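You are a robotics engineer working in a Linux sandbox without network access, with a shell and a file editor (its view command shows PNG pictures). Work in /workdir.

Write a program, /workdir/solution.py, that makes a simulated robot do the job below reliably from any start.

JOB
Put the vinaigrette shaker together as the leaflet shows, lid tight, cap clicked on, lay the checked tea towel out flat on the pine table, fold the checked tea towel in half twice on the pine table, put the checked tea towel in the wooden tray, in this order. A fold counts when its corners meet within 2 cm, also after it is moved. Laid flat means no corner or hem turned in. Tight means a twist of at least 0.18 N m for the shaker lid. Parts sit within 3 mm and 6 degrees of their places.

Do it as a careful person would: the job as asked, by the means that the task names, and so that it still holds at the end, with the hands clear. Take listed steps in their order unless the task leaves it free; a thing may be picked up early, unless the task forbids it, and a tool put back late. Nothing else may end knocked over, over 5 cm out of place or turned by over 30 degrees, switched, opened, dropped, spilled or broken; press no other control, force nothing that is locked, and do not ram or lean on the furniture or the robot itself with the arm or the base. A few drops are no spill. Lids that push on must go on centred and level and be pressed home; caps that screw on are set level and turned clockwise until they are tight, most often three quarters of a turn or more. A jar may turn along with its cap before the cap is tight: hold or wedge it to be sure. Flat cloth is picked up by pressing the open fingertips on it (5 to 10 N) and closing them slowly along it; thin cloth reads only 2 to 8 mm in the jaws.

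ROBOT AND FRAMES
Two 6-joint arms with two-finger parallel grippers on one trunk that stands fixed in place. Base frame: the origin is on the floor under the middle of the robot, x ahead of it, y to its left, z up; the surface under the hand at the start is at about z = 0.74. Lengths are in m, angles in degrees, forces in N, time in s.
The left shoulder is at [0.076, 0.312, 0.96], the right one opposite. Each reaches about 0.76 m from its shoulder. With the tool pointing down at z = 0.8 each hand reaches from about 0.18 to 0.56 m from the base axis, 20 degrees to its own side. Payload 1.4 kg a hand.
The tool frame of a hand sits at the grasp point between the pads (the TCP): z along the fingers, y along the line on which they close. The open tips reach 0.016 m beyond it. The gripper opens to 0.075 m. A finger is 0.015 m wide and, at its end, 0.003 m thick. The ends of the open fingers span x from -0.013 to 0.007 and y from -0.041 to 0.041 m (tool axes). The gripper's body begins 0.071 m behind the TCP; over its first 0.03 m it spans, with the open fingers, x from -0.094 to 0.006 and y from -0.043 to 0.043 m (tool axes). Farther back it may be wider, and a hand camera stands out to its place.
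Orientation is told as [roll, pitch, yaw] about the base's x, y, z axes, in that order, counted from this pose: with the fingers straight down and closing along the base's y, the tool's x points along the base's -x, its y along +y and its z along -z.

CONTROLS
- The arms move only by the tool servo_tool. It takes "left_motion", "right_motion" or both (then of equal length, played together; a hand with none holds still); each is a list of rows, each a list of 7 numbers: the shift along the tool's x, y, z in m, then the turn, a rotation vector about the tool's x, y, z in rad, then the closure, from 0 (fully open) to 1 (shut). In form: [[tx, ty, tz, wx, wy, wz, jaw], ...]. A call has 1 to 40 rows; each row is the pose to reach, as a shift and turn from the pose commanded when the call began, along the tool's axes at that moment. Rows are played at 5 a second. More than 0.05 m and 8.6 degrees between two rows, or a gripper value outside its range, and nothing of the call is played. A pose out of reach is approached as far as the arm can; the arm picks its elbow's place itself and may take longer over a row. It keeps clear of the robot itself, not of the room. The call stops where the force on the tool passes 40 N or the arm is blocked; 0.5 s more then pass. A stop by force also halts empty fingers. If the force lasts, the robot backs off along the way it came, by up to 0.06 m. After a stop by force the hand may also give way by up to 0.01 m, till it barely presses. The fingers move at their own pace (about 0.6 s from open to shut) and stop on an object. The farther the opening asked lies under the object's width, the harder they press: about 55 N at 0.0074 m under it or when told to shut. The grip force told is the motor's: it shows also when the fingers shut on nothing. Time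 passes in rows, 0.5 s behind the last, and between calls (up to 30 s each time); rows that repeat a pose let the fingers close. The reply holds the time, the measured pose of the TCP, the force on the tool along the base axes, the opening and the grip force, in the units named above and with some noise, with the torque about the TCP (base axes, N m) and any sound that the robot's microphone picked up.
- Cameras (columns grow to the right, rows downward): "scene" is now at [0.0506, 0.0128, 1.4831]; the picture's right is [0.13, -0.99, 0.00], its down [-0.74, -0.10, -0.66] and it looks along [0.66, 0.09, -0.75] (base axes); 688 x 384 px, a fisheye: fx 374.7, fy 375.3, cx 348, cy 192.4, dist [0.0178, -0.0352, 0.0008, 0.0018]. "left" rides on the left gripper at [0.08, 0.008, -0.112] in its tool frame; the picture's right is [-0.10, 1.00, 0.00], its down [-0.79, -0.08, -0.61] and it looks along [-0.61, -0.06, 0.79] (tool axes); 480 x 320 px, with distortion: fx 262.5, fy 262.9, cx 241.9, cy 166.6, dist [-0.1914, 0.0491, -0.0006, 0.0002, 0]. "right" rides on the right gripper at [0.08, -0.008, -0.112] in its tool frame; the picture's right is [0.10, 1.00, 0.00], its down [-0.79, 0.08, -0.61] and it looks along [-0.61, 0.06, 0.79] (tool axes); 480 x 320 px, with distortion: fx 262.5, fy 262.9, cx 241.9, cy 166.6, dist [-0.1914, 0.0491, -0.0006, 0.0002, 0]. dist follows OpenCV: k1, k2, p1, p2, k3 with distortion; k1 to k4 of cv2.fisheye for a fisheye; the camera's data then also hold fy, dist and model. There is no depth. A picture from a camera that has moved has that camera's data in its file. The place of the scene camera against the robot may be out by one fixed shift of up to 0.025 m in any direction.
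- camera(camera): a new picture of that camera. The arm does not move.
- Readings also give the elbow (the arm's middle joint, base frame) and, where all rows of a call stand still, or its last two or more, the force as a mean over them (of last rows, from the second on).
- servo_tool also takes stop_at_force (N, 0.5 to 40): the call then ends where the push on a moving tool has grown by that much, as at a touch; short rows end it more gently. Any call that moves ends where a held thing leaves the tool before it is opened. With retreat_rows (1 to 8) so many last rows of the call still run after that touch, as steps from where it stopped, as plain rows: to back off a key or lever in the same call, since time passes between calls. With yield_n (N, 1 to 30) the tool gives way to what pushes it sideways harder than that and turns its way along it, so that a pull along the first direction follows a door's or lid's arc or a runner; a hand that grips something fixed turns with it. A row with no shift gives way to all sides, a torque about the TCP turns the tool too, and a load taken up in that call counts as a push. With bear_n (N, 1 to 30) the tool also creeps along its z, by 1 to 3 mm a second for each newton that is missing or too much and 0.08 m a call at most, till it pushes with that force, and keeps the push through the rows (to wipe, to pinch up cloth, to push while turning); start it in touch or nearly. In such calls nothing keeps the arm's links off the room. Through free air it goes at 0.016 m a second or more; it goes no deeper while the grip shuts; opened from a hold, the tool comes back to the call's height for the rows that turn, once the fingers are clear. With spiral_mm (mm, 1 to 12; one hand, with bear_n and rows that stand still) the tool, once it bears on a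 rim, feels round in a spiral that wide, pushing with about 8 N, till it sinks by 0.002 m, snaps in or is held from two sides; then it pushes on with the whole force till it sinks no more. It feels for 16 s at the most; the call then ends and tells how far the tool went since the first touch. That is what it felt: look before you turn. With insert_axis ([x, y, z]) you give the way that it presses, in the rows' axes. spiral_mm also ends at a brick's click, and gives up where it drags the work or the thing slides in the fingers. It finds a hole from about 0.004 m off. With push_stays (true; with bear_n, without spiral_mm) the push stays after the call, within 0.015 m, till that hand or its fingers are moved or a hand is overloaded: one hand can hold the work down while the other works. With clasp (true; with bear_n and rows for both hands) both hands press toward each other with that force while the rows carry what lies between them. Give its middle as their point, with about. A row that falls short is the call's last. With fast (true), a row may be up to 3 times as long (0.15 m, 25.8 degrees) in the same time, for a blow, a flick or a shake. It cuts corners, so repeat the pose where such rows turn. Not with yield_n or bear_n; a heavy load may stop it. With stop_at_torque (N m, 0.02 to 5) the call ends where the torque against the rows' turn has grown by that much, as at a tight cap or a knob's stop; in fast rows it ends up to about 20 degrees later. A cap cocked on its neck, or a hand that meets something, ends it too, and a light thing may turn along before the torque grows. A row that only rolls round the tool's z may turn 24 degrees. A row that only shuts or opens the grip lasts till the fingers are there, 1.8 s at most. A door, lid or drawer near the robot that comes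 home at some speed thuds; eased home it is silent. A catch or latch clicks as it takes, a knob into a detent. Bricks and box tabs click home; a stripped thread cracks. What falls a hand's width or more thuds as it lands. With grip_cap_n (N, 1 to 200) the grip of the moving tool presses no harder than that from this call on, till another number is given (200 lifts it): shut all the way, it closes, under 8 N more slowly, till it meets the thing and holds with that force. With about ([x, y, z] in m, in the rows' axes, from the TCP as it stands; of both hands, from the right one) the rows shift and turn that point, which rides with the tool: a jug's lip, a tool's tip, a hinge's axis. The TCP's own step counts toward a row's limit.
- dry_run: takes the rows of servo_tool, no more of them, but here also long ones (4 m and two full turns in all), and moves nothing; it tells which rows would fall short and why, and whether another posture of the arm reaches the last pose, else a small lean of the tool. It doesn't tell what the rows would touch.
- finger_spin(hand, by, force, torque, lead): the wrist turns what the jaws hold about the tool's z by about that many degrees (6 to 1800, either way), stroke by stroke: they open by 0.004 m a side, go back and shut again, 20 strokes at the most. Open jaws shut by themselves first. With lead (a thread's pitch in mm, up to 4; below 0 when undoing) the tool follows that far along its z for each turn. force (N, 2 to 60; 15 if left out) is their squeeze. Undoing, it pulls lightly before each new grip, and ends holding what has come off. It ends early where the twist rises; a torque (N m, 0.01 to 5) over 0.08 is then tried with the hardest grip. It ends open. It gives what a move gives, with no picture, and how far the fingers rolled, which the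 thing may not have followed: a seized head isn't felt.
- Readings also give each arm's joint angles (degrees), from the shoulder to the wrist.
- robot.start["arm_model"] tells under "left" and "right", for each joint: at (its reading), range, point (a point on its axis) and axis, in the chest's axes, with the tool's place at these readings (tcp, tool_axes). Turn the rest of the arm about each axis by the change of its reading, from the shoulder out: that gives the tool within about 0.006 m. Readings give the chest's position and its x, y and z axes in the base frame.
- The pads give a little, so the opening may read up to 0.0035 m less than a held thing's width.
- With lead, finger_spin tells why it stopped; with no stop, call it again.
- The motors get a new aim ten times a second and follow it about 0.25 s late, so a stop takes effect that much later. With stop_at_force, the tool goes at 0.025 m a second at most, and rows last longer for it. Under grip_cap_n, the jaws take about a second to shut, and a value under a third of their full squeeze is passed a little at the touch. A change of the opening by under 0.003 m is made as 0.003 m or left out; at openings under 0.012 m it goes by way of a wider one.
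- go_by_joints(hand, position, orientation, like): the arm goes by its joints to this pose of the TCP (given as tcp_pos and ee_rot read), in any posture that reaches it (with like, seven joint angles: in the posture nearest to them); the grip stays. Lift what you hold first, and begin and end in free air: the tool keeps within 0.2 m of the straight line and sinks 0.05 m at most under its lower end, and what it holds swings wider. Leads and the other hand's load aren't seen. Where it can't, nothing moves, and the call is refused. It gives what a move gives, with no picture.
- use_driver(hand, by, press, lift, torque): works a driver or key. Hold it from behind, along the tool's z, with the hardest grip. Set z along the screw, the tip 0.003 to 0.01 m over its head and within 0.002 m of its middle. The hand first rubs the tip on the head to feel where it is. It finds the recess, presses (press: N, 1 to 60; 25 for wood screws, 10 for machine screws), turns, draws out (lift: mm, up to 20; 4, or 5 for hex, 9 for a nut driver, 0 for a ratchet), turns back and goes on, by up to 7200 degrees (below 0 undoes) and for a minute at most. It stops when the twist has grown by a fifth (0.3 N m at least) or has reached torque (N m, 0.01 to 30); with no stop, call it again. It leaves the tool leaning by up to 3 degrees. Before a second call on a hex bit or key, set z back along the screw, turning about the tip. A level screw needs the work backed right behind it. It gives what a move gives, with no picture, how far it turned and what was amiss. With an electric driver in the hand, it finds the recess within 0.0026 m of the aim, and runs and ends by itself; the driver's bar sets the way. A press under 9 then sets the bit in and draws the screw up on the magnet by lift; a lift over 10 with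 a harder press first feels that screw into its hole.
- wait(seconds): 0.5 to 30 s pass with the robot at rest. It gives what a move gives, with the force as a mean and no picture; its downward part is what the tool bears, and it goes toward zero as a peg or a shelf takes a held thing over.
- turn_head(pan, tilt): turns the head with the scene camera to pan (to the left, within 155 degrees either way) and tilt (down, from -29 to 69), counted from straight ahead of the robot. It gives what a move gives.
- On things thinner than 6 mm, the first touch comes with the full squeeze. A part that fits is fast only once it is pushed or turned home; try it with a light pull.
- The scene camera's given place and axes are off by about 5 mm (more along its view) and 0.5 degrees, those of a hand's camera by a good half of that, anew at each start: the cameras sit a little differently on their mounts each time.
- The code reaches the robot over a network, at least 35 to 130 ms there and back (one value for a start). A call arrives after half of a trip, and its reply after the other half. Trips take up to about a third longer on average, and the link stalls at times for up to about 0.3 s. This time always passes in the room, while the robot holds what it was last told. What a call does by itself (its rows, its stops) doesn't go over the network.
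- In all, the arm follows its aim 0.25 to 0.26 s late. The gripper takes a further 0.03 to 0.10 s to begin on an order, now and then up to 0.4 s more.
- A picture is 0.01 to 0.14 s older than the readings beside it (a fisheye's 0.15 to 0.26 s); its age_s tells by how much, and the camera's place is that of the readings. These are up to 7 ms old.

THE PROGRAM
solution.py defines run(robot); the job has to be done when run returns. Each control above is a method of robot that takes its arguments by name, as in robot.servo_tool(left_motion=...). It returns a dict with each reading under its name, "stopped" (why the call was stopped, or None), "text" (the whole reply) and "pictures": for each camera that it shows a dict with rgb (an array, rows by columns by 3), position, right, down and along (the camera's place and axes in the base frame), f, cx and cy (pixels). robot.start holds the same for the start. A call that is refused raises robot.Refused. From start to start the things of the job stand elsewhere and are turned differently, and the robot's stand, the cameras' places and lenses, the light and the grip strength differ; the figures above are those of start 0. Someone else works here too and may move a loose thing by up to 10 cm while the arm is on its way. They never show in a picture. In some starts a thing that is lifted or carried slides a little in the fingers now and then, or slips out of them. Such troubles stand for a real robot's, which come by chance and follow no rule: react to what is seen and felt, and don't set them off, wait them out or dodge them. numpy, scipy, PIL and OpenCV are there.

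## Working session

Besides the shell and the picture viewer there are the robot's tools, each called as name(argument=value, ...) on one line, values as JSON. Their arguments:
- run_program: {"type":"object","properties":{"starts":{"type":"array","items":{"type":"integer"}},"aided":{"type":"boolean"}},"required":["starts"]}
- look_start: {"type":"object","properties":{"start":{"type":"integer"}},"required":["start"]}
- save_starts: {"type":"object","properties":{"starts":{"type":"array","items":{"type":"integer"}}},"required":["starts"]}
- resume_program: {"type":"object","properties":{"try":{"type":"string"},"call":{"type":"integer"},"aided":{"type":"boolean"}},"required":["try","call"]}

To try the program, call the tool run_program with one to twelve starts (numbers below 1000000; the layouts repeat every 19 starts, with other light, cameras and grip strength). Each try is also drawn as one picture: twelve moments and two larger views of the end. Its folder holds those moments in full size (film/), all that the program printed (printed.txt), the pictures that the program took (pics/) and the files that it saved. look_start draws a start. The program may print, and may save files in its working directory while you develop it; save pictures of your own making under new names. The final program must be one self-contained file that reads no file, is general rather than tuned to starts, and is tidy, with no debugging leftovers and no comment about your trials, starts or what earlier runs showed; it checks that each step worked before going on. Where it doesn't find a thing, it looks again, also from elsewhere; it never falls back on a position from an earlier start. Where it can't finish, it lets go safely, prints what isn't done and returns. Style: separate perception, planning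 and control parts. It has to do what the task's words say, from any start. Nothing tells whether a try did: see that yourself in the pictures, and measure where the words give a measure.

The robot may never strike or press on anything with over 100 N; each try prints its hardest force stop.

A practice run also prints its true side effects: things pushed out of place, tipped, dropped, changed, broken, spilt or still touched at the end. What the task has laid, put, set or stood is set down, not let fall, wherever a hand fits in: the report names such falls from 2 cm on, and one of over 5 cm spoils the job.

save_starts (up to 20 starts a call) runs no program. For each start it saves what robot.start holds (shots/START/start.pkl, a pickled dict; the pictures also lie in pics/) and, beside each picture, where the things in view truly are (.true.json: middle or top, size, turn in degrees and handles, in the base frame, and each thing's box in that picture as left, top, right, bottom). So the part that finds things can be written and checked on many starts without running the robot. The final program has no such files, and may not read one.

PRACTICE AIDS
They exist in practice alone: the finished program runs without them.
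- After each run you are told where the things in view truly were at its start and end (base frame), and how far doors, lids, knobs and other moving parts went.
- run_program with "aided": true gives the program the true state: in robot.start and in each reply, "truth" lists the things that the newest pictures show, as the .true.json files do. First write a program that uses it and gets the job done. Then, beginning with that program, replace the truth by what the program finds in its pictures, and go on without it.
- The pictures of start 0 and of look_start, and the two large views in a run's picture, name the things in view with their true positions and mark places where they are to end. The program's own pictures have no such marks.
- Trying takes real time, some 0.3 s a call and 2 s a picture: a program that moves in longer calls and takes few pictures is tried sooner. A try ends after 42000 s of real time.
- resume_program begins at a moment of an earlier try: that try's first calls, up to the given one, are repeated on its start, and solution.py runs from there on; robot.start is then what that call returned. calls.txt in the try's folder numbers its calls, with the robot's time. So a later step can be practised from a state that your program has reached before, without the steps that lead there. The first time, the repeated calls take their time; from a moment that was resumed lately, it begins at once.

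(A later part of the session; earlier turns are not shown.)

```bash
cd /workdir/dev; cat src/30_planning.py | sed -n 1,175p; cat e2.py; cat mk.sh; cat fk.py
```

```text
# ======================================================================================
# Planning
# ======================================================================================

WIDEST = 0.075
OVERHEAD = 0.935
PLATFORM_FRONT, PLATFORM_TOP = 0.137, 0.89


def box_points(x, y, z):
    """Points all over the faces of a box, given its three ranges."""
    points = np.stack(np.meshgrid(*(np.linspace(*span, int((span[1] - span[0]) / 0.012) + 2) for span in (x, y, z))), -1)
    inner = np.zeros(points.shape[:3], bool)
    inner[1:-1, 1:-1, 1:-1] = True
    return points[~inner]


BODY_BOXES = [((-0.095, 0.012), (-0.08, 0.08), (-0.16, -0.066)), ((0.02, 0.095), (-0.022, 0.022), (-0.14, -0.097))]
BODY_POINTS = np.vstack([box_points(*box) for box in BODY_BOXES])
BODY_CORNERS = np.array([corner for box in BODY_BOXES for corner in itertools.product(*box)])


def gripper_points(gap):
    """Points on the gripper, in the tool frame. Each finger is a wedge that widens backward."""
    fingers = []
    for z in np.arange(0.016, -0.066, -0.008):
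        back = np.interp(z, (-0.065, -0.022, 0, 0.016), (-0.09, -0.04, -0.02, -0.009))
        for x in np.linspace(back, 0.006, int(-back / 0.009) + 2):
            fingers += [(x, side * (gap / 2 + out), z) for side in (-1, 1) for out in (0, 0.003 + 0.28 * (0.016 - z))]
    return np.vstack([fingers, BODY_POINTS])


def platform_gaps(points):
    return np.maximum(points[:, 0] - PLATFORM_FRONT, points[:, 2] - PLATFORM_TOP)


class Room:
    """What a gripper has to keep clear of."""

    def __init__(self, layout, parts, heap=True):
        heights = layout.heights * (layout.heights > BOARD_HEIGHT)
        if heap:
            depth = WORKTOP.cell * ndimage.distance_transform_edt(layout.heap)
            heights = np.maximum(heights, np.minimum(2 * depth, 0.075))
        self.layout = layout
        points = np.vstack([WORKTOP.points(TABLE + heights)[heights > 0]] + [part.surface() for part in parts])
        self.tree, self.plan = cKDTree(points), cKDTree(points[:, :2])

    def distance(self, points):
        """How far the nearest of the points is from anything but the table, up to 3 cm."""
        return min(self.tree.query(points, distance_upper_bound=0.03)[0].min(), platform_gaps(points).min(), 0.03)

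    def clearance(self, pose, gap):
        """The same for a gripper. Its fingertips may come near the table, the rest of it not."""
        local = gripper_points(gap)
        points = pose.to_base(local)
        over = points[:, 2] - TABLE - BOARD_HEIGHT * (self.layout.board.distance(points) < 0)
        return min(self.distance(points), (over + 0.008 * (local[:, 2] > -0.01)).min())

    def elbow_room(self, places):
        """The level distance of places from the nearest thing."""
        return self.plan.query(np.asarray(places)[..., :2])[0]


def body_gaps(balls):
    """How much room an arm's balls have before the robot keeps them from its own platform and trunk."""
    x, y, z = balls.T
    beyond = np.array([[x - 0.181, z - 0.854], [x, abs(y) - 0.2]])
    return np.linalg.norm(np.maximum(beyond, 0), axis=1).min(0) - Chain.RADII


def body_gap(arm, q):
    return body_gaps(arm.chain.balls(q)).min()


def arm_gaps(postures):
    """The room between the two arms at {arm: joint angles}: for each ball of one, and for the grippers' bodies."""
    these, those = (arm.chain.balls(q) for arm, q in postures.items())
    this, that = (arm.chain.forward(q) for arm, q in postures.items())
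    points = that.to_local(this.to_base(BODY_POINTS[::3]))
    bodies = [norm(points - np.clip(points, *np.transpose(box))).min() for box in BODY_BOXES]
    return vec((norm(these[:, None] - those) - Chain.RADII[:, None] - Chain.RADII).min(0), bodies)


def arm_gap(arms, poses):
    """The least room between the two arms at {arm: Pose}; an arm that is not named stays where it is."""
    return arm_gaps({arm: arm.joints_for(poses[arm]) if arm in poses else arm.goal for arm in arms}).min()


def leant_into_reach(arm, pose, margin=5, about=None):
    """The pose, leant about its TCP or another point no more than it takes for the arm to reach it; or None."""
    side = np.cross(heading(arm.outward(pose.p)), UP)
    for lean in sorted(range(-39, 121, 3), key=abs):
        leant = pose.turned(rotation(side * lean), pose.p if about is None else about)
        if arm.margin(leant) > margin:
            return leant
    return None


def reaching(arm, point, yaw=None, lean=0.0):
    """A pose at a point, as near to this yaw and outward lean as the arm can do."""
    out = arm.outward(point)
    yaw = out if yaw is None else out + np.clip(wrap(yaw - out), -100, 100)
    pose = leant_into_reach(arm, Pose(vec(point), tool_axes(yaw, lean, out)))
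    if pose is None:
        raise Trouble(f"the {arm.name} arm does not reach {np.round(point, 2)}")
    return pose


def overhead(arm, pose, height=OVERHEAD):
    """The pose, raised to a height at which the hand passes over everything."""
    raised = Pose(at_height(pose.p, max(pose.p[2], height)), pose.R)
    return leant_into_reach(arm, raised) or reaching(arm, raised.p)


def parking(arm):
    return Pose(vec(0.2, 0.5 * arm.side, 1.0), tool_axes(40 * arm.side, 10))


def board_viewpoints(arm, board):
    """Poses, high over the parts, from which a hand's camera sees the board in varied ways."""
    x, y = board.centre
    if arm.side > 0:
        places = [(0.24, y + 0.02, 0.94, 0), (x - 0.02, y + 0.09, 0.94, -80), (0.44, y - 0.02, 0.95, -110),
                  (x - 0.02, y - 0.09, 0.94, 75), (0.26, y - 0.17, 0.97, 40), (0.40, y - 0.2, 0.96, 70)]
    else:
        places = [(0.23, y - 0.17, 0.96, 25), (0.26, y - 0.24, 0.94, 65), (0.36, y - 0.20, 0.95, 95),
                  (0.42, y - 0.27, 0.93, 125), (0.34, y - 0.36, 0.98, 90)]
    return [reaching(arm, vec(point), yaw) for *point, yaw in places]


def tray_viewpoints(arm, tray):
    x, y = tray.centre
    places = [(x + 0.02, y - 0.02, 0.95, 40), (x + 0.09, y, 0.96, -10), (x, y - 0.03, 0.95, -95)]
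    return [reaching(arm, vec(point), yaw) for *point, yaw in places]


def search_viewpoints(arm, board, wide):
    """Poses from which the camera covers where the parts may be; `wide` gives other ones."""
    y = board.centre[1]
    if wide:
        places = [(0.3, y + 0.16, 1.0, 30), (0.48, y + 0.1, 0.97, -60), (0.5, y - 0.1, 0.97, 0),
                  (0.42, y - 0.27, 0.97, -30), (0.27, y - 0.25, 0.97, -100), (0.27, y - 0.05, 0.97, 60)]
    else:
        places = [(0.3, y + 0.05, 0.97, -60), (0.47, y, 0.96, -20), (0.45, y - 0.17, 0.96, -40), (0.3, y - 0.17, 0.97, 30)]
    return [reaching(arm, vec(point), yaw) for *point, yaw in places]


def close_viewpoints(arm, part, room):
    """Two poses from which the camera sees a part from close by and from different sides."""
    point = vec(np.clip(part.middle[0], 0.26, 0.5), part.middle[1], max(part.surface()[:, 2].max() + 0.07, 0.86))
    poses = []
    for turn in (-45, 45):
        choices = [reaching(arm, point + UP * rise, arm.outward(point) + turn) for rise in (0, 0.04, 0.08)]
        poses.append(next((pose for pose in choices if room.clearance(pose, WIDEST) > 0.025), choices[-1]))
    return poses


@dataclass
class Grasp:
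    """How a kind of part is taken: the TCP's height over its foot, and the squeeze."""
    height: float
    force: float


GRASPS = {BOTTLE: Grasp(0.105, 35), STRAINER: Grasp(0.0245, 20), LID: Grasp(0.02, 45), CAP: Grasp(0.02, 40),
          SHAKER: Grasp(LID_SEAT + 0.02, 45)}


def gap_for(kind):
    return min(2 * kind.radius + 0.022, WIDEST)


from fake import *
rig=FakeRig('087_start62','fold1'); L,R=rig.arms
lay=pickle.load(open('layouts.pkl','rb'))
def opts(arm,spot,yaws,room,gap):
    o=[]
    for (c,yaw),pitch in itertools.product(yaws,range(-42,43,6)):
        pose=tips_at(spot,tool_axes(yaw,pitch)); cost=c+0.5*awkwardness(arm,pose,room,gap)+(pitch/22)**2
        if cost<math.inf: o.append((cost,pose,round(wrap(yaw)),pitch))
    return sorted(o,key=lambda x:x[0])[:40]
def pair(spec,room,gap):
    O={a:opts(a,s,y,room,gap) for a,(s,y) in spec.items()}
    for picks in sorted(itertools.product(*O.values()),key=lambda p:sum(x[0] for x in p)):
        g=arm_gap(rig.arms,dict(zip(O,(p[1] for p in picks))))
        if g>0.027: return float(round(sum(p[0] for p in picks),1)),[(a.name[0],p[2],p[3]) for a,p in zip(O,picks)],float(round(g,3))
    return [len(o) for o in O.values()]
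if __name__=='__main__':
  for k,(run,l) in sorted(lay.items()):
    layout=unplain(l); room=Room(layout,[],heap=False); s=plan_spread(layout); c=vec(s.centre,TABLE)+vec(0.015,0,0); u,v=heading(s.yaw),heading(s.yaw+90)
    at=lambda a,b: c+u*a+v*b
    ast=lambda inw:[(abs(t)/15,s.yaw+inw+side+t) for side in (0,180) for t in (0,15,-15,30,-30)]
    B=pair({R:(at(-0.153,0.228),ast(-45)),L:(at(0.153,0.228),ast(-135))},room,0.06)
    y=[(0,s.yaw),(0,s.yaw+180)]
    C1=pair({L:(at(-0.158,0),y),R:(at(0.158,0),y)},room,0.056); C2=pair({R:(at(-0.158,0),y),L:(at(0.158,0),y)},room,0.056)
    print(k,mm(s.centre),s.yaw,'B',B,'C1',C1,'C2',C2)
#!/bin/bash
# mk.sh LIB RUN CHECKPOINT 'body'
cd /workdir/dev; cat $1 > /tmp/x.py; printf 'def body(robot):\n    job=resume(robot); rig=job.rig; L,R=rig.arms\n    %s\n' "$4" >> /tmp/x.py; python3 build.py /tmp/x.py $2 $3
from fake import *
src=open('/tmp/x.py').read(); exec(src)
rig=FakeRig(sys.argv[1],sys.argv[2]); layout,parts,spread=rig.extra; job=Folder(rig,layout,parts.values()); job.parts=parts; rig.room=job.room
n=rig.L['states'][sys.argv[2]][0]; rig.view=[v for v in rig.L['views'] if v.fisheye and v.call<=n+1][-1]; sol_dev.TRUTH.update(rig.view.truth)
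resume=lambda r: job
if len(sys.argv)>3: exec(sys.argv[3])
import time; t0=time.time(); body(None); print(time.time()-t0,[l[10:] for l in sol_dev.LOG["lines"] if "carry" in l]); print("rows",rig.rows)
```

```bash
cd /workdir/dev; cat src/26_cloth.py; cat src/40_control.py src/50_job.py
```

```text
CLOTH = Grid((0.15, 0.72), (-0.76, 0.5), 0.002)
CLOTH_LEVEL = TABLE + 0.002
CHECK = 0.04


@dataclass
class Corner:
    """A corner of the cloth's outline: its tip, its bisector and the angle between its sides."""
    tip: np.ndarray
    inward: np.ndarray
    angle: float = 90


def contour_of(mask, grid):
    """The outline of a mask, anticlockwise, with a point every millimetre."""
    contours, _ = cv2.findContours(mask.astype(np.uint8), cv2.RETR_EXTERNAL, cv2.CHAIN_APPROX_NONE)
    if not contours or cv2.contourArea(max(contours, key=len)) * grid.cell ** 2 < 4e-4:
        return np.zeros((0, 2))
    points = ndimage.gaussian_filter1d(grid.place(max(contours, key=len)[:, 0, ::-1]), 1.2, axis=0, mode="wrap")
    points = np.vstack([points, points[:1]])
    marks = np.r_[0, np.cumsum(norm(np.diff(points, axis=0)))]
    points = np.array([np.interp(np.arange(0, marks[-1], 0.001), marks, column) for column in points.T]).T
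    return points if cross2(points, np.roll(points, -1, 0)).sum() > 0 else points[::-1]


def line_through(points):
    """A point on the line that fits the points best, and its direction from first to last."""
    way = np.linalg.svd(points - points.mean(0), full_matrices=False)[2][0]
    return points.mean(0), way * np.sign(way @ (points[-1] - points[0]))


def corners_of(contour, reach=35, bluntest=135):
    """The jutting corners of a contour, judged by `reach` millimetres of each side."""
    if len(contour) < 3 * reach:
        return []
    back, ahead = (unit(np.roll(contour, shift, 0) - contour) for shift in (reach, -reach))
    angles = np.degrees(np.arctan2(cross2(ahead, back), (ahead * back).sum(1))) % 360
    corners = []
    for index in np.flatnonzero((angles == ndimage.minimum_filter1d(angles, reach + 1, mode="wrap")) & (angles < bluntest)):
        (a, u), (b, v) = (line_through(contour.take(index + way * np.arange(6, reach + 1), 0, mode="wrap"))
                          for way in (1, -1))
        tip = a + u * cross2(b - a, v) / max(cross2(u, v), 1e-6)
        if norm(tip - contour[index]) > 0.008:
            tip, u, v = contour[index], ahead[index], back[index]
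        corners.append(Corner(vec(tip, TABLE), vec(unit(u + v), 0), angle_between(u, v)))
    return corners


def checks_in(red, mask, grid):
    """The middles of the red squares in which the towel's stripes cross."""
    red = ndimage.gaussian_filter(red, 0.0028 / grid.cell)
    peaks = np.argwhere((red == ndimage.maximum_filter(red, round(0.016 / grid.cell) | 1)) & mask & (red > 0.2))
    peaks = peaks[((peaks > 0) & (peaks < np.array(red.shape) - 1)).all(1)]
    if not len(peaks):
        return np.zeros((0, 2))
    peaks = peaks[red[tuple(peaks.T)] > 0.62 * np.percentile(red[tuple(peaks.T)], 80)]
    middle = red[tuple(peaks.T)]
    sides = np.array([[red[tuple((peaks + way * step).T)] for step in np.eye(2, dtype=int)] for way in (-1, 1)])
    return grid.place(peaks + ((sides[1] - sides[0]) / np.maximum(4 * middle - 2 * sides.sum(0), 1e-6)).T)


class Weave:
    """A run of checks that belong to one unbroken piece of the cloth, grown from one of them.

    `weft` holds their places on the cloth itself and `points` those on the table.
    """

    def __init__(self, checks, seed, yaw, slack=0.007):
        self.weft, self.points = np.zeros((0, 2)), np.zeros((0, 2))
        if not len(checks):
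            return
        tree, self.axes = cKDTree(checks), np.array([heading(yaw)[:2], heading(yaw + 90)[:2]])
        taken = {(0, 0): tree.query(seed[:2])[1]}
        while len(taken) > len(self.points):
            self.weft, self.points = CHECK * np.array(list(taken)), checks[list(taken.values())]
            for cell in sorted({(i + a, j + b) for i, j in taken for a, b in ((1, 0), (-1, 0), (0, 1), (0, -1))} - set(taken)):
                miss, index = tree.query(self.place(CHECK * vec(cell)))
                if miss < slack and index not in taken.values():
                    taken[cell] = index

    def _near(self, spot):
        """The affine map from the cloth to the table that holds about a spot on the cloth."""
        offsets = self.weft - spot
        weights = 1 / (1 + (norm(offsets) / 0.05) ** 4)
        design = np.c_[offsets, np.ones(len(offsets))]
        stiff = np.diag([1, 1, 0]) * 2e-4 * weights.max()
        return np.linalg.solve(design.T * weights @ design + stiff,
                               design.T * weights @ self.points + stiff[:, :2] @ self.axes)

    def place(self, spot):
        """Where a spot of the cloth lies on the table."""
        return self._near(spot)[2]

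    def spot(self, place):
        """Which spot of the cloth lies at a place on the table."""
        spot = self.weft[np.argmin(norm(self.points - place[:2]))]
        for _ in range(2):
            local = self._near(spot)
            spot = spot + np.linalg.solve(local[:2].T, place[:2] - local[2])
        return spot


class Cloth:
    """The towel as one view shows it, taken to lie on the table."""

    def __init__(self, view, layout, grid=CLOTH):
        colours = Colours(view)
        self.grid, self.mask = grid, layout.towel(view, grid)
        self.contour = contour_of(self.mask, grid)
        self.area = self.mask.sum() * grid.cell ** 2
        self.checks = checks_in(view.from_above(colours.red, grid, CLOTH_LEVEL), self.mask, grid)
        shown = view.from_above((~colours.dark).astype(np.float32), grid) > 0.9
        shown[[0, -1]] = shown[:, [0, -1]] = False
        self.shown = grown(shown, -round(0.006 / grid.cell))
        self.corners = [corner for corner in corners_of(self.contour) if self.shows(corner.tip[None])[0]]

    def shows(self, points):
        """Which of the points are in the picture and not behind a gripper."""
        return ndimage.map_coordinates(self.shown, self.grid.cells(points).T, order=0)

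    def corner_near(self, guess, within):
        """The corner that is most like an expected one, or None."""
        return best((norm(corner.tip - guess.tip) + angle_between(corner.inward, guess.inward) / 3000, corner)
                    for corner in self.corners
                    if norm(corner.tip - guess.tip) < within and angle_between(corner.inward, guess.inward) < 60)

    def edge_offset(self, start, along, outward, span, within=0.02):
        """How far the outline lies outward of an expected edge, over a span of its length; or None."""
        offsets = self.contour - start[:2]
        course = unit(np.roll(self.contour, -5, 0) - np.roll(self.contour, 5, 0))
        on_edge = (abs(offsets @ along[:2] - np.mean(span)) < np.ptp(span) / 2) & (abs(offsets @ outward[:2]) < within)
        on_edge &= (cross2(outward, course) > 0.85) & self.shows(self.contour)
        return np.median(offsets[on_edge] @ outward[:2]) if on_edge.sum() > 8 else None

    def corner_at(self, guess, within=0.02):
        """An expected square corner, moved onto each of its two sides that shows. Tells how many do."""
        sides = heading(bearing(guess.inward) + 45), heading(bearing(guess.inward) - 45)
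        offsets = [self.edge_offset(guess.tip, along, -inward, (0.008, 0.045), within) for along, inward in (sides, sides[::-1])]
        shift = sum(-inward * (offset or 0) for inward, offset in zip(sides[::-1], offsets))
        return replace(guess, tip=guess.tip + shift), sum(offset is not None for offset in offsets)

    def tip_toward(self, way, near=None, within=1.0):
        """The part of the outline that juts out farthest this way, or None."""
        points = self.contour if near is None else self.contour[norm(self.contour - near[:2]) < within]
        if not len(points):
            return None
        tip = vec(points[np.argmax(points @ way[:2])], TABLE)
        cells = self.grid.points(TABLE)[self.mask]
        return Corner(tip, unit(cells[norm(cells - tip) < 0.035].mean(0) - tip))

    def weave_at(self, corner, slack=0.007):
        """The checks that run on from a corner, along its sides."""
        return Weave(self.checks, corner.tip + 0.035 * corner.inward, bearing(corner.inward) - 45, slack)


def weave_yaw(checks, about):
    """The bearing of the stripes that run nearest to the bearing `about`."""
    pairs = cKDTree(checks).query_pairs(1.15 * CHECK, output_type="ndarray")
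    steps = (checks[pairs[:, 1]] - checks[pairs[:, 0]]) @ (1, 1j)
    return about + wrap(np.angle((steps ** 4).sum(), deg=True) / 4 - about, 90)


class Sheet:
    """Cloth that lies as a rectangle, open or folded, measured on the weave of its top layer."""

    def __init__(self, cloth, yaw):
        if len(cloth.checks) < 9:
            raise Trouble("the towel's checks do not show")
        self.cloth, self.yaw = cloth, weave_yaw(cloth.checks, yaw)
        self.weave = Weave(cloth.checks, cloth.checks.mean(0), self.yaw)
        rim = np.array([self.weave.spot(point) for point in cloth.contour[::3]])
        low, high = np.percentile(rim, (4, 96), axis=0)
        shares = (2 * rim - low - high) / (high - low)
        low, high = np.array([[np.median(rim[side * shares[:, axis] >= abs(shares).max(1), axis]) for axis in (0, 1)]
                              for side in (-1, 1)])
        self.middle, self.size = (low + high) / 2, high - low
        self.rim = rim - self.middle

    def at(self, along, across):
        """Where the spot lies that is so far from the middle, along the stripes of `yaw` and to their left."""
        return vec(self.weave.place(self.middle + (along, across)), TABLE)

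    def corner(self, along, across):
        """The corner on these sides, each 1 or -1, of the middle."""
        tip = self.at(along * self.size[0] / 2, across * self.size[1] / 2)
        return Corner(tip, -unit(along * heading(self.yaw) + across * heading(self.yaw + 90)))

    def seen_again(self, point, cloth):
        """Where a point of the sheet lies in a closer view of the cloth, or None if that view differs."""
        near = self.weave.points[norm(self.weave.points - point[:2]) < 0.075]
        if min(len(near), len(cloth.checks)) < 3:
            return None
        shifts = cloth.checks[cKDTree(cloth.checks).query(near)[1]] - near
        alike = shifts[norm(shifts - np.median(shifts, axis=0)) < 0.004]
        return point + vec(alike.mean(0), 0) if len(alike) >= 3 else None


def patch(point, reach=0.1):
    return Grid((point[0] - reach, point[0] + reach), (point[1] - reach, point[1] + reach), 0.001)


# ======================================================================================
# Control
# ======================================================================================

class Arm:
    """One arm: its calibration, its last reading, and the aim that its servo holds."""

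    def __init__(self, name, start):
        self.name = name
        self.side = 1 if name == "left" else -1
        self.chain = Chain(self.side)
        self.errors = np.zeros(9)
        self.read(start)
        self.rated_mount = self.chain.forward(self.q).inverse().then(camera_pose(start["pictures"][name]))
        self.mount = self.rated_mount
        self.aim, self.goal = self.q.copy(), self.q.copy()
        self.course = np.zeros(6)
        self.trim = np.zeros((2, 6))
        self.unsure = np.ones(6, bool)
        self.gap = self.opening
        self.load = np.zeros(3)

    def read(self, reply):
        axes = Rotation.from_euler("xyz", reply[self.name + "_ee_rot"], degrees=True).as_matrix()
        self.q = self.chain.inverse(Pose(vec(reply[self.name + "_tcp_pos"]), axes @ FINGERS_DOWN))
        self.force = vec(reply.get(self.name + "_mean force", reply[self.name + "_force"]))
        self.torque = vec(reply[self.name + "_torque"])
        self.opening = reply[self.name + "_opening"]

    @property
    def pose(self):
        return self.chain.true_pose(self.q, self.errors)

    @property
    def target(self):
        """The pose that the arm was last sent to."""
        return self.chain.true_pose(self.goal, self.errors)

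    def joints_for(self, pose):
        return self.chain.reading_for(pose, self.errors)

    def margin(self, pose):
        return self.chain.margin(self.joints_for(pose))

    def outward(self, point):
        """The bearing of a point from this arm's base."""
        return bearing(point - self.chain.base)

    def lead(self, q, course):
        """What the aim has to be ahead by for joints that move the way of `course`."""
        trim = np.where(course > 0, self.trim[0], self.trim[1])
        return course * self.chain.play(q) + abs(course) * trim

    def learn(self, run_in):
        """After a move through free air, takes in how far the joints really trailed."""
        moved = (run_in * self.course > 0.5) & (abs(self.course) > 0.99)
        miss = np.where(moved, self.aim - self.q - self.lead(self.q, self.course), 0)
        astray = self.unsure | (abs(miss) > 1)
        self.aim = self.aim - np.where(astray, miss, 0)
        for row, way in enumerate((self.course > 0, self.course < 0)):
            self.trim[row] = np.clip(self.trim[row] + np.where(way & ~astray, 0.7 * miss, 0), -1, 1)
        self.unsure &= ~moved

    def lose_aim(self):
        """The robot has set a new aim by itself: it is guessed from the force on the tool."""
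        self.aim = self.q + self.chain.deflection(self.q, -self.force * (norm(self.force) > 4))
        self.goal = self.q.copy()
        self.course, self.load = np.zeros(6), np.zeros(3)
        self.unsure[:] = True


@dataclass
class Step:
    """One row for one arm: joint angles, the opening, and the force that the tool pushes with."""
    q: np.ndarray
    gap: float
    push: np.ndarray


class Rig:
    """Moves the arms to true poses and takes pictures with true camera poses."""

    ROW_SHIFT, ROW_TURN = 0.048, 8.3

    def __init__(self, robot):
        self.robot = robot
        self.left, self.right = self.arms = Arm("left", robot.start), Arm("right", robot.start)
        self.scene_error = np.zeros(6)
        self.sounds = []
        RIG[0] = self  #DBG

    def other(self, arm):
        return self.left if arm is self.right else self.right

    def call(self, name, **arguments):
        reply = getattr(self.robot, name)(**arguments)
        for arm in self.arms:
            arm.read(reply)
        self.sounds += [line for line in reply["text"].splitlines() if line.startswith("heard")]
        return reply

    def look(self, arm=None):
        """A picture by this arm's camera, or by the scene camera."""
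        name = arm.name if arm else "scene"
        picture = self.robot.camera(camera=name)["pictures"][name]
        if arm is None:
            return View(picture, corrected(camera_pose(picture), self.scene_error))
        arm.q = arm.chain.inverse(camera_pose(picture).then(arm.rated_mount.inverse()))
        return View(picture, arm.pose.then(arm.mount), arm.q, arm.pose)

    def play(self, tracks, hold=2, free=True, **options):
        """Plays tracks of equal length, {arm: [Step]}. Tells whether a stop asked for in `options` came."""
        rows = {arm: self._rows(arm, steps + steps[-1:] * hold) for arm, steps in tracks.items()}
        rows = self._refined(rows)
        count = len(next(iter(rows.values()))) - 1
        for first in range(0, count, 40):
            batch = {arm: track[first:first + 41] for arm, track in rows.items()}
            motions = {arm.name + "_motion": self._relative(arm, track) for arm, track in batch.items()}
            for arm, track in batch.items():
                arm.aim, arm.course, step = track[-1]
                arm.goal, arm.gap, arm.load = step.q, step.gap, step.push
            if self._servo(list(batch), motions, options):
                return True
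            for arm, track in batch.items():
                if "bear_n" in options:
                    arm.lose_aim()
                elif free and hold and first + 40 >= count and not arm.load.any() and norm(arm.force) < 4:
                    arm.learn(arm.goal - track[max(len(track) - hold - 5, 0)][2].q)
        return False

    def _servo(self, arms, motions, options):
        reply = self.call("servo_tool", **motions, **options)
        stopped = reply["stopped"]
        if stopped or "out of reach" in reply["text"]:
            for arm in arms:
                arm.lose_aim()
        if max(map(float, re.findall(r"short by ([\d.]+) m", reply["text"])), default=0) > 0.012:
            raise Trouble("the arm fell short of its way")
        if stopped and "left the tool" in stopped:
            raise Dropped(stopped)
        if stopped and not {"stop_at_force", "stop_at_torque"} & set(options):
            raise Trouble(f"the arm was stopped: {stopped}")
        return bool(stopped)

    @staticmethod
    def _rows(arm, steps):
        """The aims that make the soft, sticky joints pass through the steps."""
        rows, course, last = [(arm.aim, arm.course, Step(arm.goal, arm.gap, arm.load))], arm.course, arm.goal
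        for step in steps:
            course = np.clip(course + (step.q - last) / 0.06, -1, 1)
            last = step.q
            aim = step.q + arm.lead(step.q, course) + arm.chain.deflection(step.q, step.push)
            rows.append((np.clip(aim, Chain.LOW + 0.5, Chain.HIGH - 0.5), course, step))
        return rows

    def _refined(self, rows):
        """Splits rows that are longer than the servo takes."""
        parts = 1
        for arm, track in rows.items():
            poses = [arm.chain.forward(row[0]) for row in track]
            sizes = [max(norm(b.p - a.p) / self.ROW_SHIFT, norm(rotvec_of(a.R.T @ b.R)) / self.ROW_TURN)
                     for a, b in zip(poses, poses[1:])]
            parts = np.maximum(parts, np.ceil(sizes)).astype(int)
        return {arm: track[:1] + [(a[0] + (b[0] - a[0]) * k / n, b[1], b[2])
                                  for a, b, n in zip(track, track[1:], parts) for k in range(1, n + 1)]
                for arm, track in rows.items()}

    def _relative(self, arm, track):
        origin = arm.chain.forward(track[0][0]).inverse()
        rows = []
        for aim, _, step in track[1:]:
            pose = origin.then(arm.chain.forward(aim))
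            closure = min(max(1 - step.gap / WIDEST, 0), 1)
            rows.append(vec(pose.p, np.radians(rotvec_of(pose.R)), closure).tolist())
        return rows

    def follow(self, routes, pace=0.03, gap=None, push=None, least=1, **options):
        """Takes the arms together along {arm: [Pose]}, by their joints from pose to pose."""
        knots = {}
        for arm, poses in routes.items():
            joints = [arm.joints_for(pose) for pose in poses]
            if min(arm.chain.margin(q) for q in joints) < 0:
                raise Trouble(f"a pose is out of the {arm.name} arm's reach")
            knots[arm] = np.array([arm.goal] + joints)
        lengths = np.max([[self._length(arm, a, b, pace) for a, b in zip(q, q[1:])]
                          for arm, q in knots.items()], axis=0)
        marks = np.r_[0, np.cumsum(lengths + 1e-6)]
        count = max(least, math.ceil(marks[-1]) + (marks[-1] > 2))
        shares = np.arange(1, count + 1) / count
        places = marks[-1] * (shares - 0.06 * np.sin(2 * np.pi * shares))
        tracks = {}
        for arm, q in knots.items():
            joints = np.array([np.interp(places, marks, column) for column in q.T]).T
            end_gap = arm.gap if gap is None else gap
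            end_push = np.zeros(3) if push is None else push[arm]
            tracks[arm] = [Step(row, arm.gap + (end_gap - arm.gap) * share, arm.load + (end_push - arm.load) * share)
                           for row, share in zip(joints, shares)]
        return self.play(tracks, **options)

    @staticmethod
    def _length(arm, a, b, pace):
        """The number of rows that the way between two postures takes."""
        poses = [arm.chain.forward(a + (b - a) * share) for share in (0, 0.5, 1)]
        return sum(max(norm(v.p - u.p) / pace, norm(rotvec_of(u.R.T @ v.R)) / 5.8) for u, v in zip(poses, poses[1:]))

    def straight(self, goals, **options):
        """Takes the tools together in straight lines to {arm: Pose}."""
        count = max(math.ceil(max(norm(pose.p - arm.target.p) / 0.02, norm(rotvec_of(arm.target.R.T @ pose.R)) / 8))
                    for arm, pose in goals.items()) or 1
        return self.follow({arm: [arm.target.toward(pose, k / count) for k in range(1, count + 1)]
                            for arm, pose in goals.items()}, **options)

    def settle(self, goals, within=0.001, tries=6, way=-UP):
        """Works off what friction has left between the tools and {arm: Pose}, across `way`.

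        Tiny moves stick and slip, so the joints back off and ease in again, from the side that
        suits a further move along `way`.
        """
        for attempt in range(tries + 1):
            tracks = {}
            for arm, pose in goals.items():
                wanted, error = arm.joints_for(pose), pose.p - arm.pose.p
                if norm(error - 0.7 * way * (error @ way)) > within * (1 + attempt / 8) or abs(wanted - arm.q).max() > 1:
                    run_in = wanted - arm.joints_for(pose.shifted(-0.008 * way))
                    run_in = np.where(run_in < -0.1, -1, 1) * np.clip(abs(run_in), 0.8, 2)
                    tracks[arm] = [Step(wanted - run_in * share, arm.gap, np.zeros(3))
                                   for share in (1.0, 1.1, 1.1, 1.1, 1.03, 0.55, 0.22, 0.07, 0)]
            trace("settle", [round(1000 * norm((pose.p - arm.pose.p)[:2]), 1) for arm, pose in goals.items()], level=2)  #DBG
            if not tracks or attempt == tries:
                break
            self.play(tracks)

    def nudge(self, goals):
        """Moves the aims of pressing tools a little, by just as much as takes their targets to {arm: Pose}."""
        motions = {}
        for arm, pose in goals.items():
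            change = arm.joints_for(pose) - arm.goal
            track = [(arm.aim + change * share, arm.course, Step(arm.goal, arm.gap, arm.load)) for share in (0, 1, 1, 1, 1)]
            arm.aim, arm.goal = arm.aim + change, arm.goal + change
            motions[arm.name + "_motion"] = self._relative(arm, track)
        self._servo(list(goals), motions, {})

    def grip(self, arms, gap, rows=1, hold=2, **options):
        """Sets the opening while the arms keep their aims."""
        motions = {}
        for arm in arms:
            gaps = np.linspace(arm.gap, gap, rows + 1)[1:].tolist() + [gap] * hold
            motions[arm.name + "_motion"] = [[0.0] * 6 + [min(max(1 - g / WIDEST, 0), 1)] for g in gaps]
            arm.gap = gap
        self._servo(arms, motions, options)

    def relax(self, *arms):
        """Stops pushing, where the tools are."""
        self.follow({arm: [arm.pose] for arm in arms}, least=3, free=False)

    def travel(self, arm, pose, height=OVERHEAD, **options):
        """Goes up, over everything at this height, and down to a pose; short ways stay as low as their ends."""
        if norm((pose.p - arm.target.p)[:2]) < 0.02:
            height = max(pose.p[2], arm.target.p[2])
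        if arm.target.p[2] < height - 0.02:
            top = overhead(arm, arm.target, height)
            self.straight({arm: top}, hold=0)
        self.follow({arm: [overhead(arm, pose, height), pose]}, **options)


# ======================================================================================
# The job
# ======================================================================================

def park(rig, *arms):
    rig.follow({arm: [parking(arm)] for arm in arms or rig.arms}, pace=0.04, gap=WIDEST)


def calibrate(rig):
    """Calibrates arms and cameras. Returns the table's layout and the views of the board."""
    park(rig)
    rig.call("turn_head", pan=0, tilt=58)
    overview = rig.look()
    board, tray = find_board(overview), find_tray(overview)
    if board is None or tray is None:
        raise Trouble("the board or the tray is not to be seen")
    fit = Calibration(rig.arms, board, tray)
    fit.add(None, overview, fit.BOARD, fit.TRAY)
    tours = {rig.right: [(pose, fit.TRAY) for pose in tray_viewpoints(rig.right, tray)], rig.left: []}
    for arm, tour in tours.items():
        for pose, slab in tour + [(pose, fit.BOARD) for pose in board_viewpoints(arm, board)]:
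            rig.follow({arm: [pose]}, hold=3)
            fit.add(arm, rig.look(arm), slab)
        park(rig, arm)
    fit.solve((40, 25, 12, 6), [fit.BOARD])
    fit.solve((16, 10, 6, 3, 3), [fit.BOARD, fit.TRAY])
    trace("calibrated", fit.x.round(1), [fit.support(arm) for arm in (None, *rig.arms)])  #DBG
    keep("fit", rig.arms, board, tray)  #DBG
    rig.scene_error = fit.scene_error(fit.x)
    for arm in rig.arms:
        arm.errors, arm.mount = fit.errors(arm, fit.x), fit.mount(arm, fit.x)
    for shot in fit.shots:
        shot.view.pose = fit.camera(shot.arm, shot.view, fit.x)
    layout = Layout(overview, fit.slab(fit.BOARD, fit.x), fit.slab(fit.TRAY, fit.x))
    return layout, [shot.view for shot in fit.shots if fit.BOARD in shot.cues]
```

```bash
cd /workdir/dev; sed -n 175,215p src/30_planning.py; cat > e8.py <<'E'
from e2 import *
for k,(run,l) in sorted(lay.items())[:6]:
    layout=unplain(l); room=Room(layout,[],heap=False); s=plan_spread(layout)
    paper=WORKTOP.points(0)[layout.leaflet][:,:2]
    print(k,mm(s.centre),s.yaw,'leaflet x',mm(paper[abs(paper[:,1]-s.centre[1])<0.27,0].min()))
    for near in (0.235,0.25,0.265):
      for yaw in (0,):
        c=vec(near+0.171,s.centre[1],TABLE); u=heading(yaw)
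        y=[(0,yaw),(0,yaw+180)]
        C1=pair({L:(c-0.159*u,y),R:(c+0.159*u,y)},room,0.056); C2=pair({R:(c-0.159*u,y),L:(c+0.159*u,y)},room,0.056)
        print('   ',near,yaw,'Lnear',C1,'Rnear',C2)
E
time python3 e8.py
```

```text
def awkwardness(arm, pose, room, gap, rise=0.04):
    """The cost of a pose that is come at from above; infinite where it can't be used."""
    poses = (pose, pose.raised(rise))
    margin = min(arm.margin(each) for each in poses)
    clearance = min(room.clearance(each, gap) for each in poses) if margin > 3 else 0
    if clearance < 0.005:
        return math.inf
    q = arm.joints_for(pose)
    spare = body_gap(arm, q)
    if spare < -0.004:
        return math.inf
    return 3 * max(1 - margin / 15, 0) + 4 * max(1 - clearance / 0.02, 0) + 6 * max(1 - spare / 0.03, 0) + abs(q[5]) / 120


def best(options):
    """The choice of the cheapest (cost, choice), or None if none can be used."""
    cost, choice = min(options, key=lambda option: option[0], default=(math.inf, None))
    return choice if cost < math.inf else None


def spun(pose, angle):
    return Pose(pose.p, pose.R @ rotation(UP * angle))


def plan_grasp(arm, part, room):
    """The tool's pose for taking a part that stands or leans, or None."""
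    options, gap = [], gap_for(part.kind)
    for lean, spin in itertools.product((0, -10, 10, -20, 20, 30), range(0, 360, 15)):
        tips = Pose(UP * (GRASPS[part.kind].height - 0.01), tool_axes(0, lean))
        pose = spun(part.pose, spin).then(tips.backed(0.01))
        options.append((awkwardness(arm, pose, room, gap) + abs(lean) / 8 + 8 * abs(pose.R[2, 1]), pose))
    return best(options)


def plan_placing(arm, grip, goal, room, roll=None):
    """The tool's pose that puts a part, held at `grip` in the tool frame, in the place of `goal`.

    The part is round, so the tool may be anywhere about its axis: by choice at this wrist roll.
    """
    options = []
0 [387, -80] 0 leaflet x 616
    0.235 0 Lnear [5, 4] Rnear [5, 1]
    0.25 0 Lnear [6, 4] Rnear [6, 0]
    0.265 0 Lnear [6, 3] Rnear [7, 0]
1 [412, -55] -6 leaflet x 652
    0.235 0 Lnear [5, 4] Rnear [6, 2]
    0.25 0 Lnear [6, 3] Rnear [6, 1]
    0.265 0 Lnear (9.3, [('l', -180, 0), ('r', 0, 36)], 0.028) Rnear [6, 0]
2 [412, 10] -6 leaflet x 676
    0.235 0 Lnear [5, 2] Rnear [5, 3]
    0.25 0 Lnear [6, 2] Rnear [5, 3]
    0.265 0 Lnear [6, 1] Rnear [5, 2]
3 [387, -85] 0 leaflet x 624
    0.235 0 Lnear [4, 4] Rnear [5, 0]
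    0.25 0 Lnear [6, 4] Rnear [6, 0]
    0.265 0 Lnear [5, 3] Rnear [7, 0]
4 [387, -80] 0 leaflet x 600
    0.235 0 Lnear [5, 4] Rnear [5, 1]
    0.25 0 Lnear [6, 4] Rnear [6, 0]
    0.265 0 Lnear [6, 2] Rnear [7, 0]
5 [404, -45] -4 leaflet x 660
    0.235 0 Lnear [6, 3] Rnear [6, 2]
    0.25 0 Lnear [6, 3] Rnear [6, 1]
    0.265 0 Lnear (9.3, [('l', -180, 0), ('r', 0, 36)], 0.029) Rnear [6, 1]
real	0m3.340s
user	0m3.352s
sys	0m0.080s
```

```bash
cd /workdir/dev; cat > e8.py <<'E'
from e2 import *
from scipy.optimize import least_squares
def give_way(holder,pose,other,opose):
    q0=holder.joints_for(pose); out=holder.outward(pose.p); lean=unit(at_height(pose.R[:,2],0))*angle_between(pose.R[:,2],-UP)
    st=Station(pose.to_base(TIPS)+UP*0.008,out+wrap(yaw_of(pose)-out),lean); qo=other.joints_for(opose)
    q=least_squares(lambda q: strain(rig.arms,{holder:q,other:qo},{holder:st}),np.clip(q0,Chain.LOW+2.1,Chain.HIGH-2.1),bounds=(Chain.LOW+2,Chain.HIGH-2),x_scale=10,ftol=1e-3,max_nfev=40).x
    p=holder.chain.true_pose(q,holder.errors)
    return round(angle_between(p.R[:,2],pose.R[:,2])),round(wrap(yaw_of(p)-st.yaw)),mm(norm(p.to_base(TIPS)-st.point)),mm(arm_gaps({a:{holder:q,other:qo}[a] for a in rig.arms}).min())
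for k,(run,l) in sorted(lay.items()):
    layout=unplain(l); room=Room(layout,[],heap=False); s=plan_spread(layout)
    for near in (0.235,):
        yaw=s.yaw; c=vec(near+0.171+s.centre[0]-0.387,s.centre[1],TABLE); u=heading(yaw)
        y=[(0,yaw),(0,yaw+180)]
        for N,F in ((L,R),(R,L)):
            on,of=opts(N,c-0.159*u,y,room,0.056),opts(F,c+0.159*u,y,room,0.056)
            if not on or not of: print(k,N.name,len(on),len(of)); continue
            print(k,mm(c[:2]),yaw,N.name[0],'near',[o[2:]+(round(o[0]),) for o in on[:2]],'far',[o[2:]+(round(o[0]),) for o in of[:1]],'nearfirst',give_way(N,on[0][1],F,of[0][1]),'farfirst',give_way(F,of[0][1],N,on[0][1]))
E
time python3 e8.py
```

```text
0 [406, -80] 0 l near [(0, -24, 3), (0, -18, 3)] far [(0, 24, 2)] nearfirst (19, 0, 0, 36) farfirst (31, 2, 0, 21)
0 [406, -80] 0 r near [(0, -18, 2), (0, -24, 3)] far [(0, 42, 6)] nearfirst (21, -6, 0, 1) farfirst (37, -11, 0, 10)
1 [431, -55] -6 l near [(-6, -18, 2), (-6, -12, 3)] far [(-6, 30, 4)] nearfirst (16, 0, 0, 36) farfirst (28, 1, 0, 31)
1 right 7 0
2 [431, 10] -6 l near [(-6, -18, 2), (-6, -12, 2)] far [(-6, 42, 5)] nearfirst (30, 2, 0, 28) farfirst (27, 1, 0, 31)
2 [431, 10] -6 r near [(-6, -12, 2), (-6, -18, 2)] far [(-6, 36, 4)] nearfirst (25, -3, 0, 17) farfirst (30, -1, 0, 22)
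3 [406, -85] 0 l near [(0, -24, 3), (0, -18, 3)] far [(0, 24, 2)] nearfirst (19, 0, 0, 36) farfirst (31, 2, 0, 21)
3 right 5 0
4 [406, -80] 0 l near [(0, -24, 3), (0, -18, 3)] far [(0, 24, 2)] nearfirst (19, 0, 0, 36) farfirst (31, 2, 0, 21)
4 [406, -80] 0 r near [(0, -18, 2), (0, -24, 3)] far [(0, 42, 6)] nearfirst (21, -6, 0, 1) farfirst (37, -11, 0, 10)
5 [423, -45] -4 l near [(-4, -18, 2), (-4, -24, 3)] far [(-4, 30, 3)] nearfirst (16, 0, 0, 36) farfirst (28, 1, 0, 32)
5 [423, -45] -4 r near [(-4, -18, 2), (-4, -12, 2)] far [(-4, 42, 5)] nearfirst (28, -6, 0, 0) farfirst (36, -10, 0, 12)
6 [414, -10] -2 l near [(-2, -24, 3), (-2, -18, 3)] far [(-2, 36, 4)] nearfirst (26, 3, 0, 28) farfirst (32, 6, 0, 17)
6 [414, -10] -2 r near [(-2, -18, 2), (-2, -24, 3)] far [(-2, 36, 4)] nearfirst (24, -4, 0, 9) farfirst (36, -8, 0, 9)
7 [414, -25] -2 l near [(-2, -24, 3), (-2, -18, 3)] far [(-2, 30, 4)] nearfirst (19, 0, 0, 36) farfirst (32, 5, 0, 17)
7 [414, -25] -2 r near [(-2, -18, 2), (-2, -24, 3)] far [(-2, 36, 4)] nearfirst (24, -4, 0, 9) farfirst (35, -9, 0, 9)
9 [406, 15] 0 l near [(0, -24, 3), (0, -30, 3)] far [(0, 36, 4)] nearfirst (24, 4, 0, 28) farfirst (31, 6, 0, 17)
9 [406, 15] 0 r near [(0, -18, 2), (0, -24, 3)] far [(0, 30, 3)] nearfirst (18, -1, 0, 22) farfirst (35, -5, 0, 9)
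10 [406, -25] 0 l near [(0, -24, 3), (0, -18, 3)] far [(0, 30, 3)] nearfirst (19, 0, 0, 36) farfirst (32, 4, 0, 18)
10 [406, -25] 0 r near [(0, -18, 2), (0, -24, 3)] far [(0, 36, 4)] nearfirst (17, -4, 0, 13) farfirst (37, -8, 0, 8)
16 [406, -140] 0 l near [(0, -6, 5), (0, -12, 5)] far [(0, 24, 2)] nearfirst (19, 1, 0, 34) farfirst (25, 0, 0, 21)
16 right 5 0
real	0m5.336s
user	0m5.502s
sys	0m0.036s
```

```bash
cd /workdir/dev; cat > e8.py <<'E'
from e2 import *
for k,(run,l) in sorted(lay.items()):
    layout=unplain(l); room=Room(layout,[],heap=False); s=plan_spread(layout); c=vec(s.centre,TABLE)+vec(0.018,0,0); u,v=heading(s.yaw),heading(s.yaw+90)
    at=lambda a,b: c+u*a+v*b
    ast=lambda inw:[(abs(t)/15,s.yaw+inw+side+t) for side in (0,180) for t in (0,15,-15)]
    print(k,mm(c[:2]),s.yaw,'left',pair({R:(at(-0.153,0.228),ast(-45)),L:(at(0.153,0.228),ast(-135))},room,0.06),'right',pair({L:(at(-0.153,-0.228),ast(45)),R:(at(0.153,-0.228),ast(135))},room,0.06))
E
time python3 e8.py; for r in 039 040 041 042 043 044 045 046 047 048 049 050; do d=$(ls ../runs | grep "^${r}_" | head -1); echo "== $d $(./t.sh $d 150 | grep 'fold1\|fold 1' | grep -v checkpoint | tail -1)"; done
```

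```text
0 [405, -80] 0 left (6.4, [('r', 120, 30), ('l', 45, 18)], 0.029) right [0, 23]
1 [430, -55] -6 left [0, 12] right (9.0, [('l', -126, 42), ('r', -51, 12)], 0.03)
2 [430, 10] -6 left [0, 16] right (5.0, [('l', 39, -24), ('r', -51, 18)], 0.033)
3 [405, -85] 0 left (4.9, [('r', -45, -18), ('l', 45, 18)], 0.036) right [0, 22]
4 [405, -80] 0 left (7.5, [('r', 120, 36), ('l', 45, 18)], 0.045) right [0, 23]
5 [422, -45] -4 left (8.9, [('r', 116, 42), ('l', 41, 24)], 0.029) right (8.2, [('l', -124, 42), ('r', -49, 12)], 0.029)
6 [413, -10] -2 left [0, 28] right (7.7, [('l', 43, -30), ('r', -47, 30)], 0.031)
7 [413, -25] -2 left [0, 29] right (8.0, [('l', -122, 42), ('r', -47, 12)], 0.028)
9 [405, 15] 0 left (7.2, [('r', 120, 36), ('l', 45, 12)], 0.03) right (5.9, [('l', 45, -24), ('r', -45, 24)], 0.028)
10 [405, -25] 0 left [0, 36] right (8.6, [('l', -120, 42), ('r', -45, 24)], 0.039)
16 [405, -140] 0 left [0, 17] right [0, 11]
== 039_start62 
== 040_start62 [406] fold1 c1-c0 [1, 28, 2] c2-c3 [5, 6, 2] c3-c0 [331, -99, -3] max 356 open 0.5 top 0.761
== 041_start62 
== 042_start62 [417] fold1 c1-c0 [15, 7, -5] c2-c3 [0, 12, 0] c3-c0 [340, -52, -9] max 344 open 0.48 top 0.762
== 043_start62 [415] fold1 c1-c0 [-12, 3, 2] c2-c3 [-13, -41, -11] c3-c0 [28, 344, 11] max 345 open 0.47 top 0.769
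== 044_start62 [424] fold1 c1-c0 [-18, 8, 8] c2-c3 [0, -23, -5] c3-c0 [13, 353, 9] max 353 open 0.48 top 0.77
== 045_start62 [415] fold1 c1-c0 [32, 19, -2] c2-c3 [25, 38, 0] c3-c0 [345, -69, -2] max 371 open 0.46 top 0.765
== 046_start62 
== 047_start62 
== 048_start62 
== 049_start62 
== 050_start62 [416] fold1 c1-c0 [4, 9, 0] c2-c3 [4, -10, 3] c3-c0 [349, -41, 1] max 357 open 0.49 top 0.763
real	0m3.889s
user	0m4.049s
sys	0m0.044s
```

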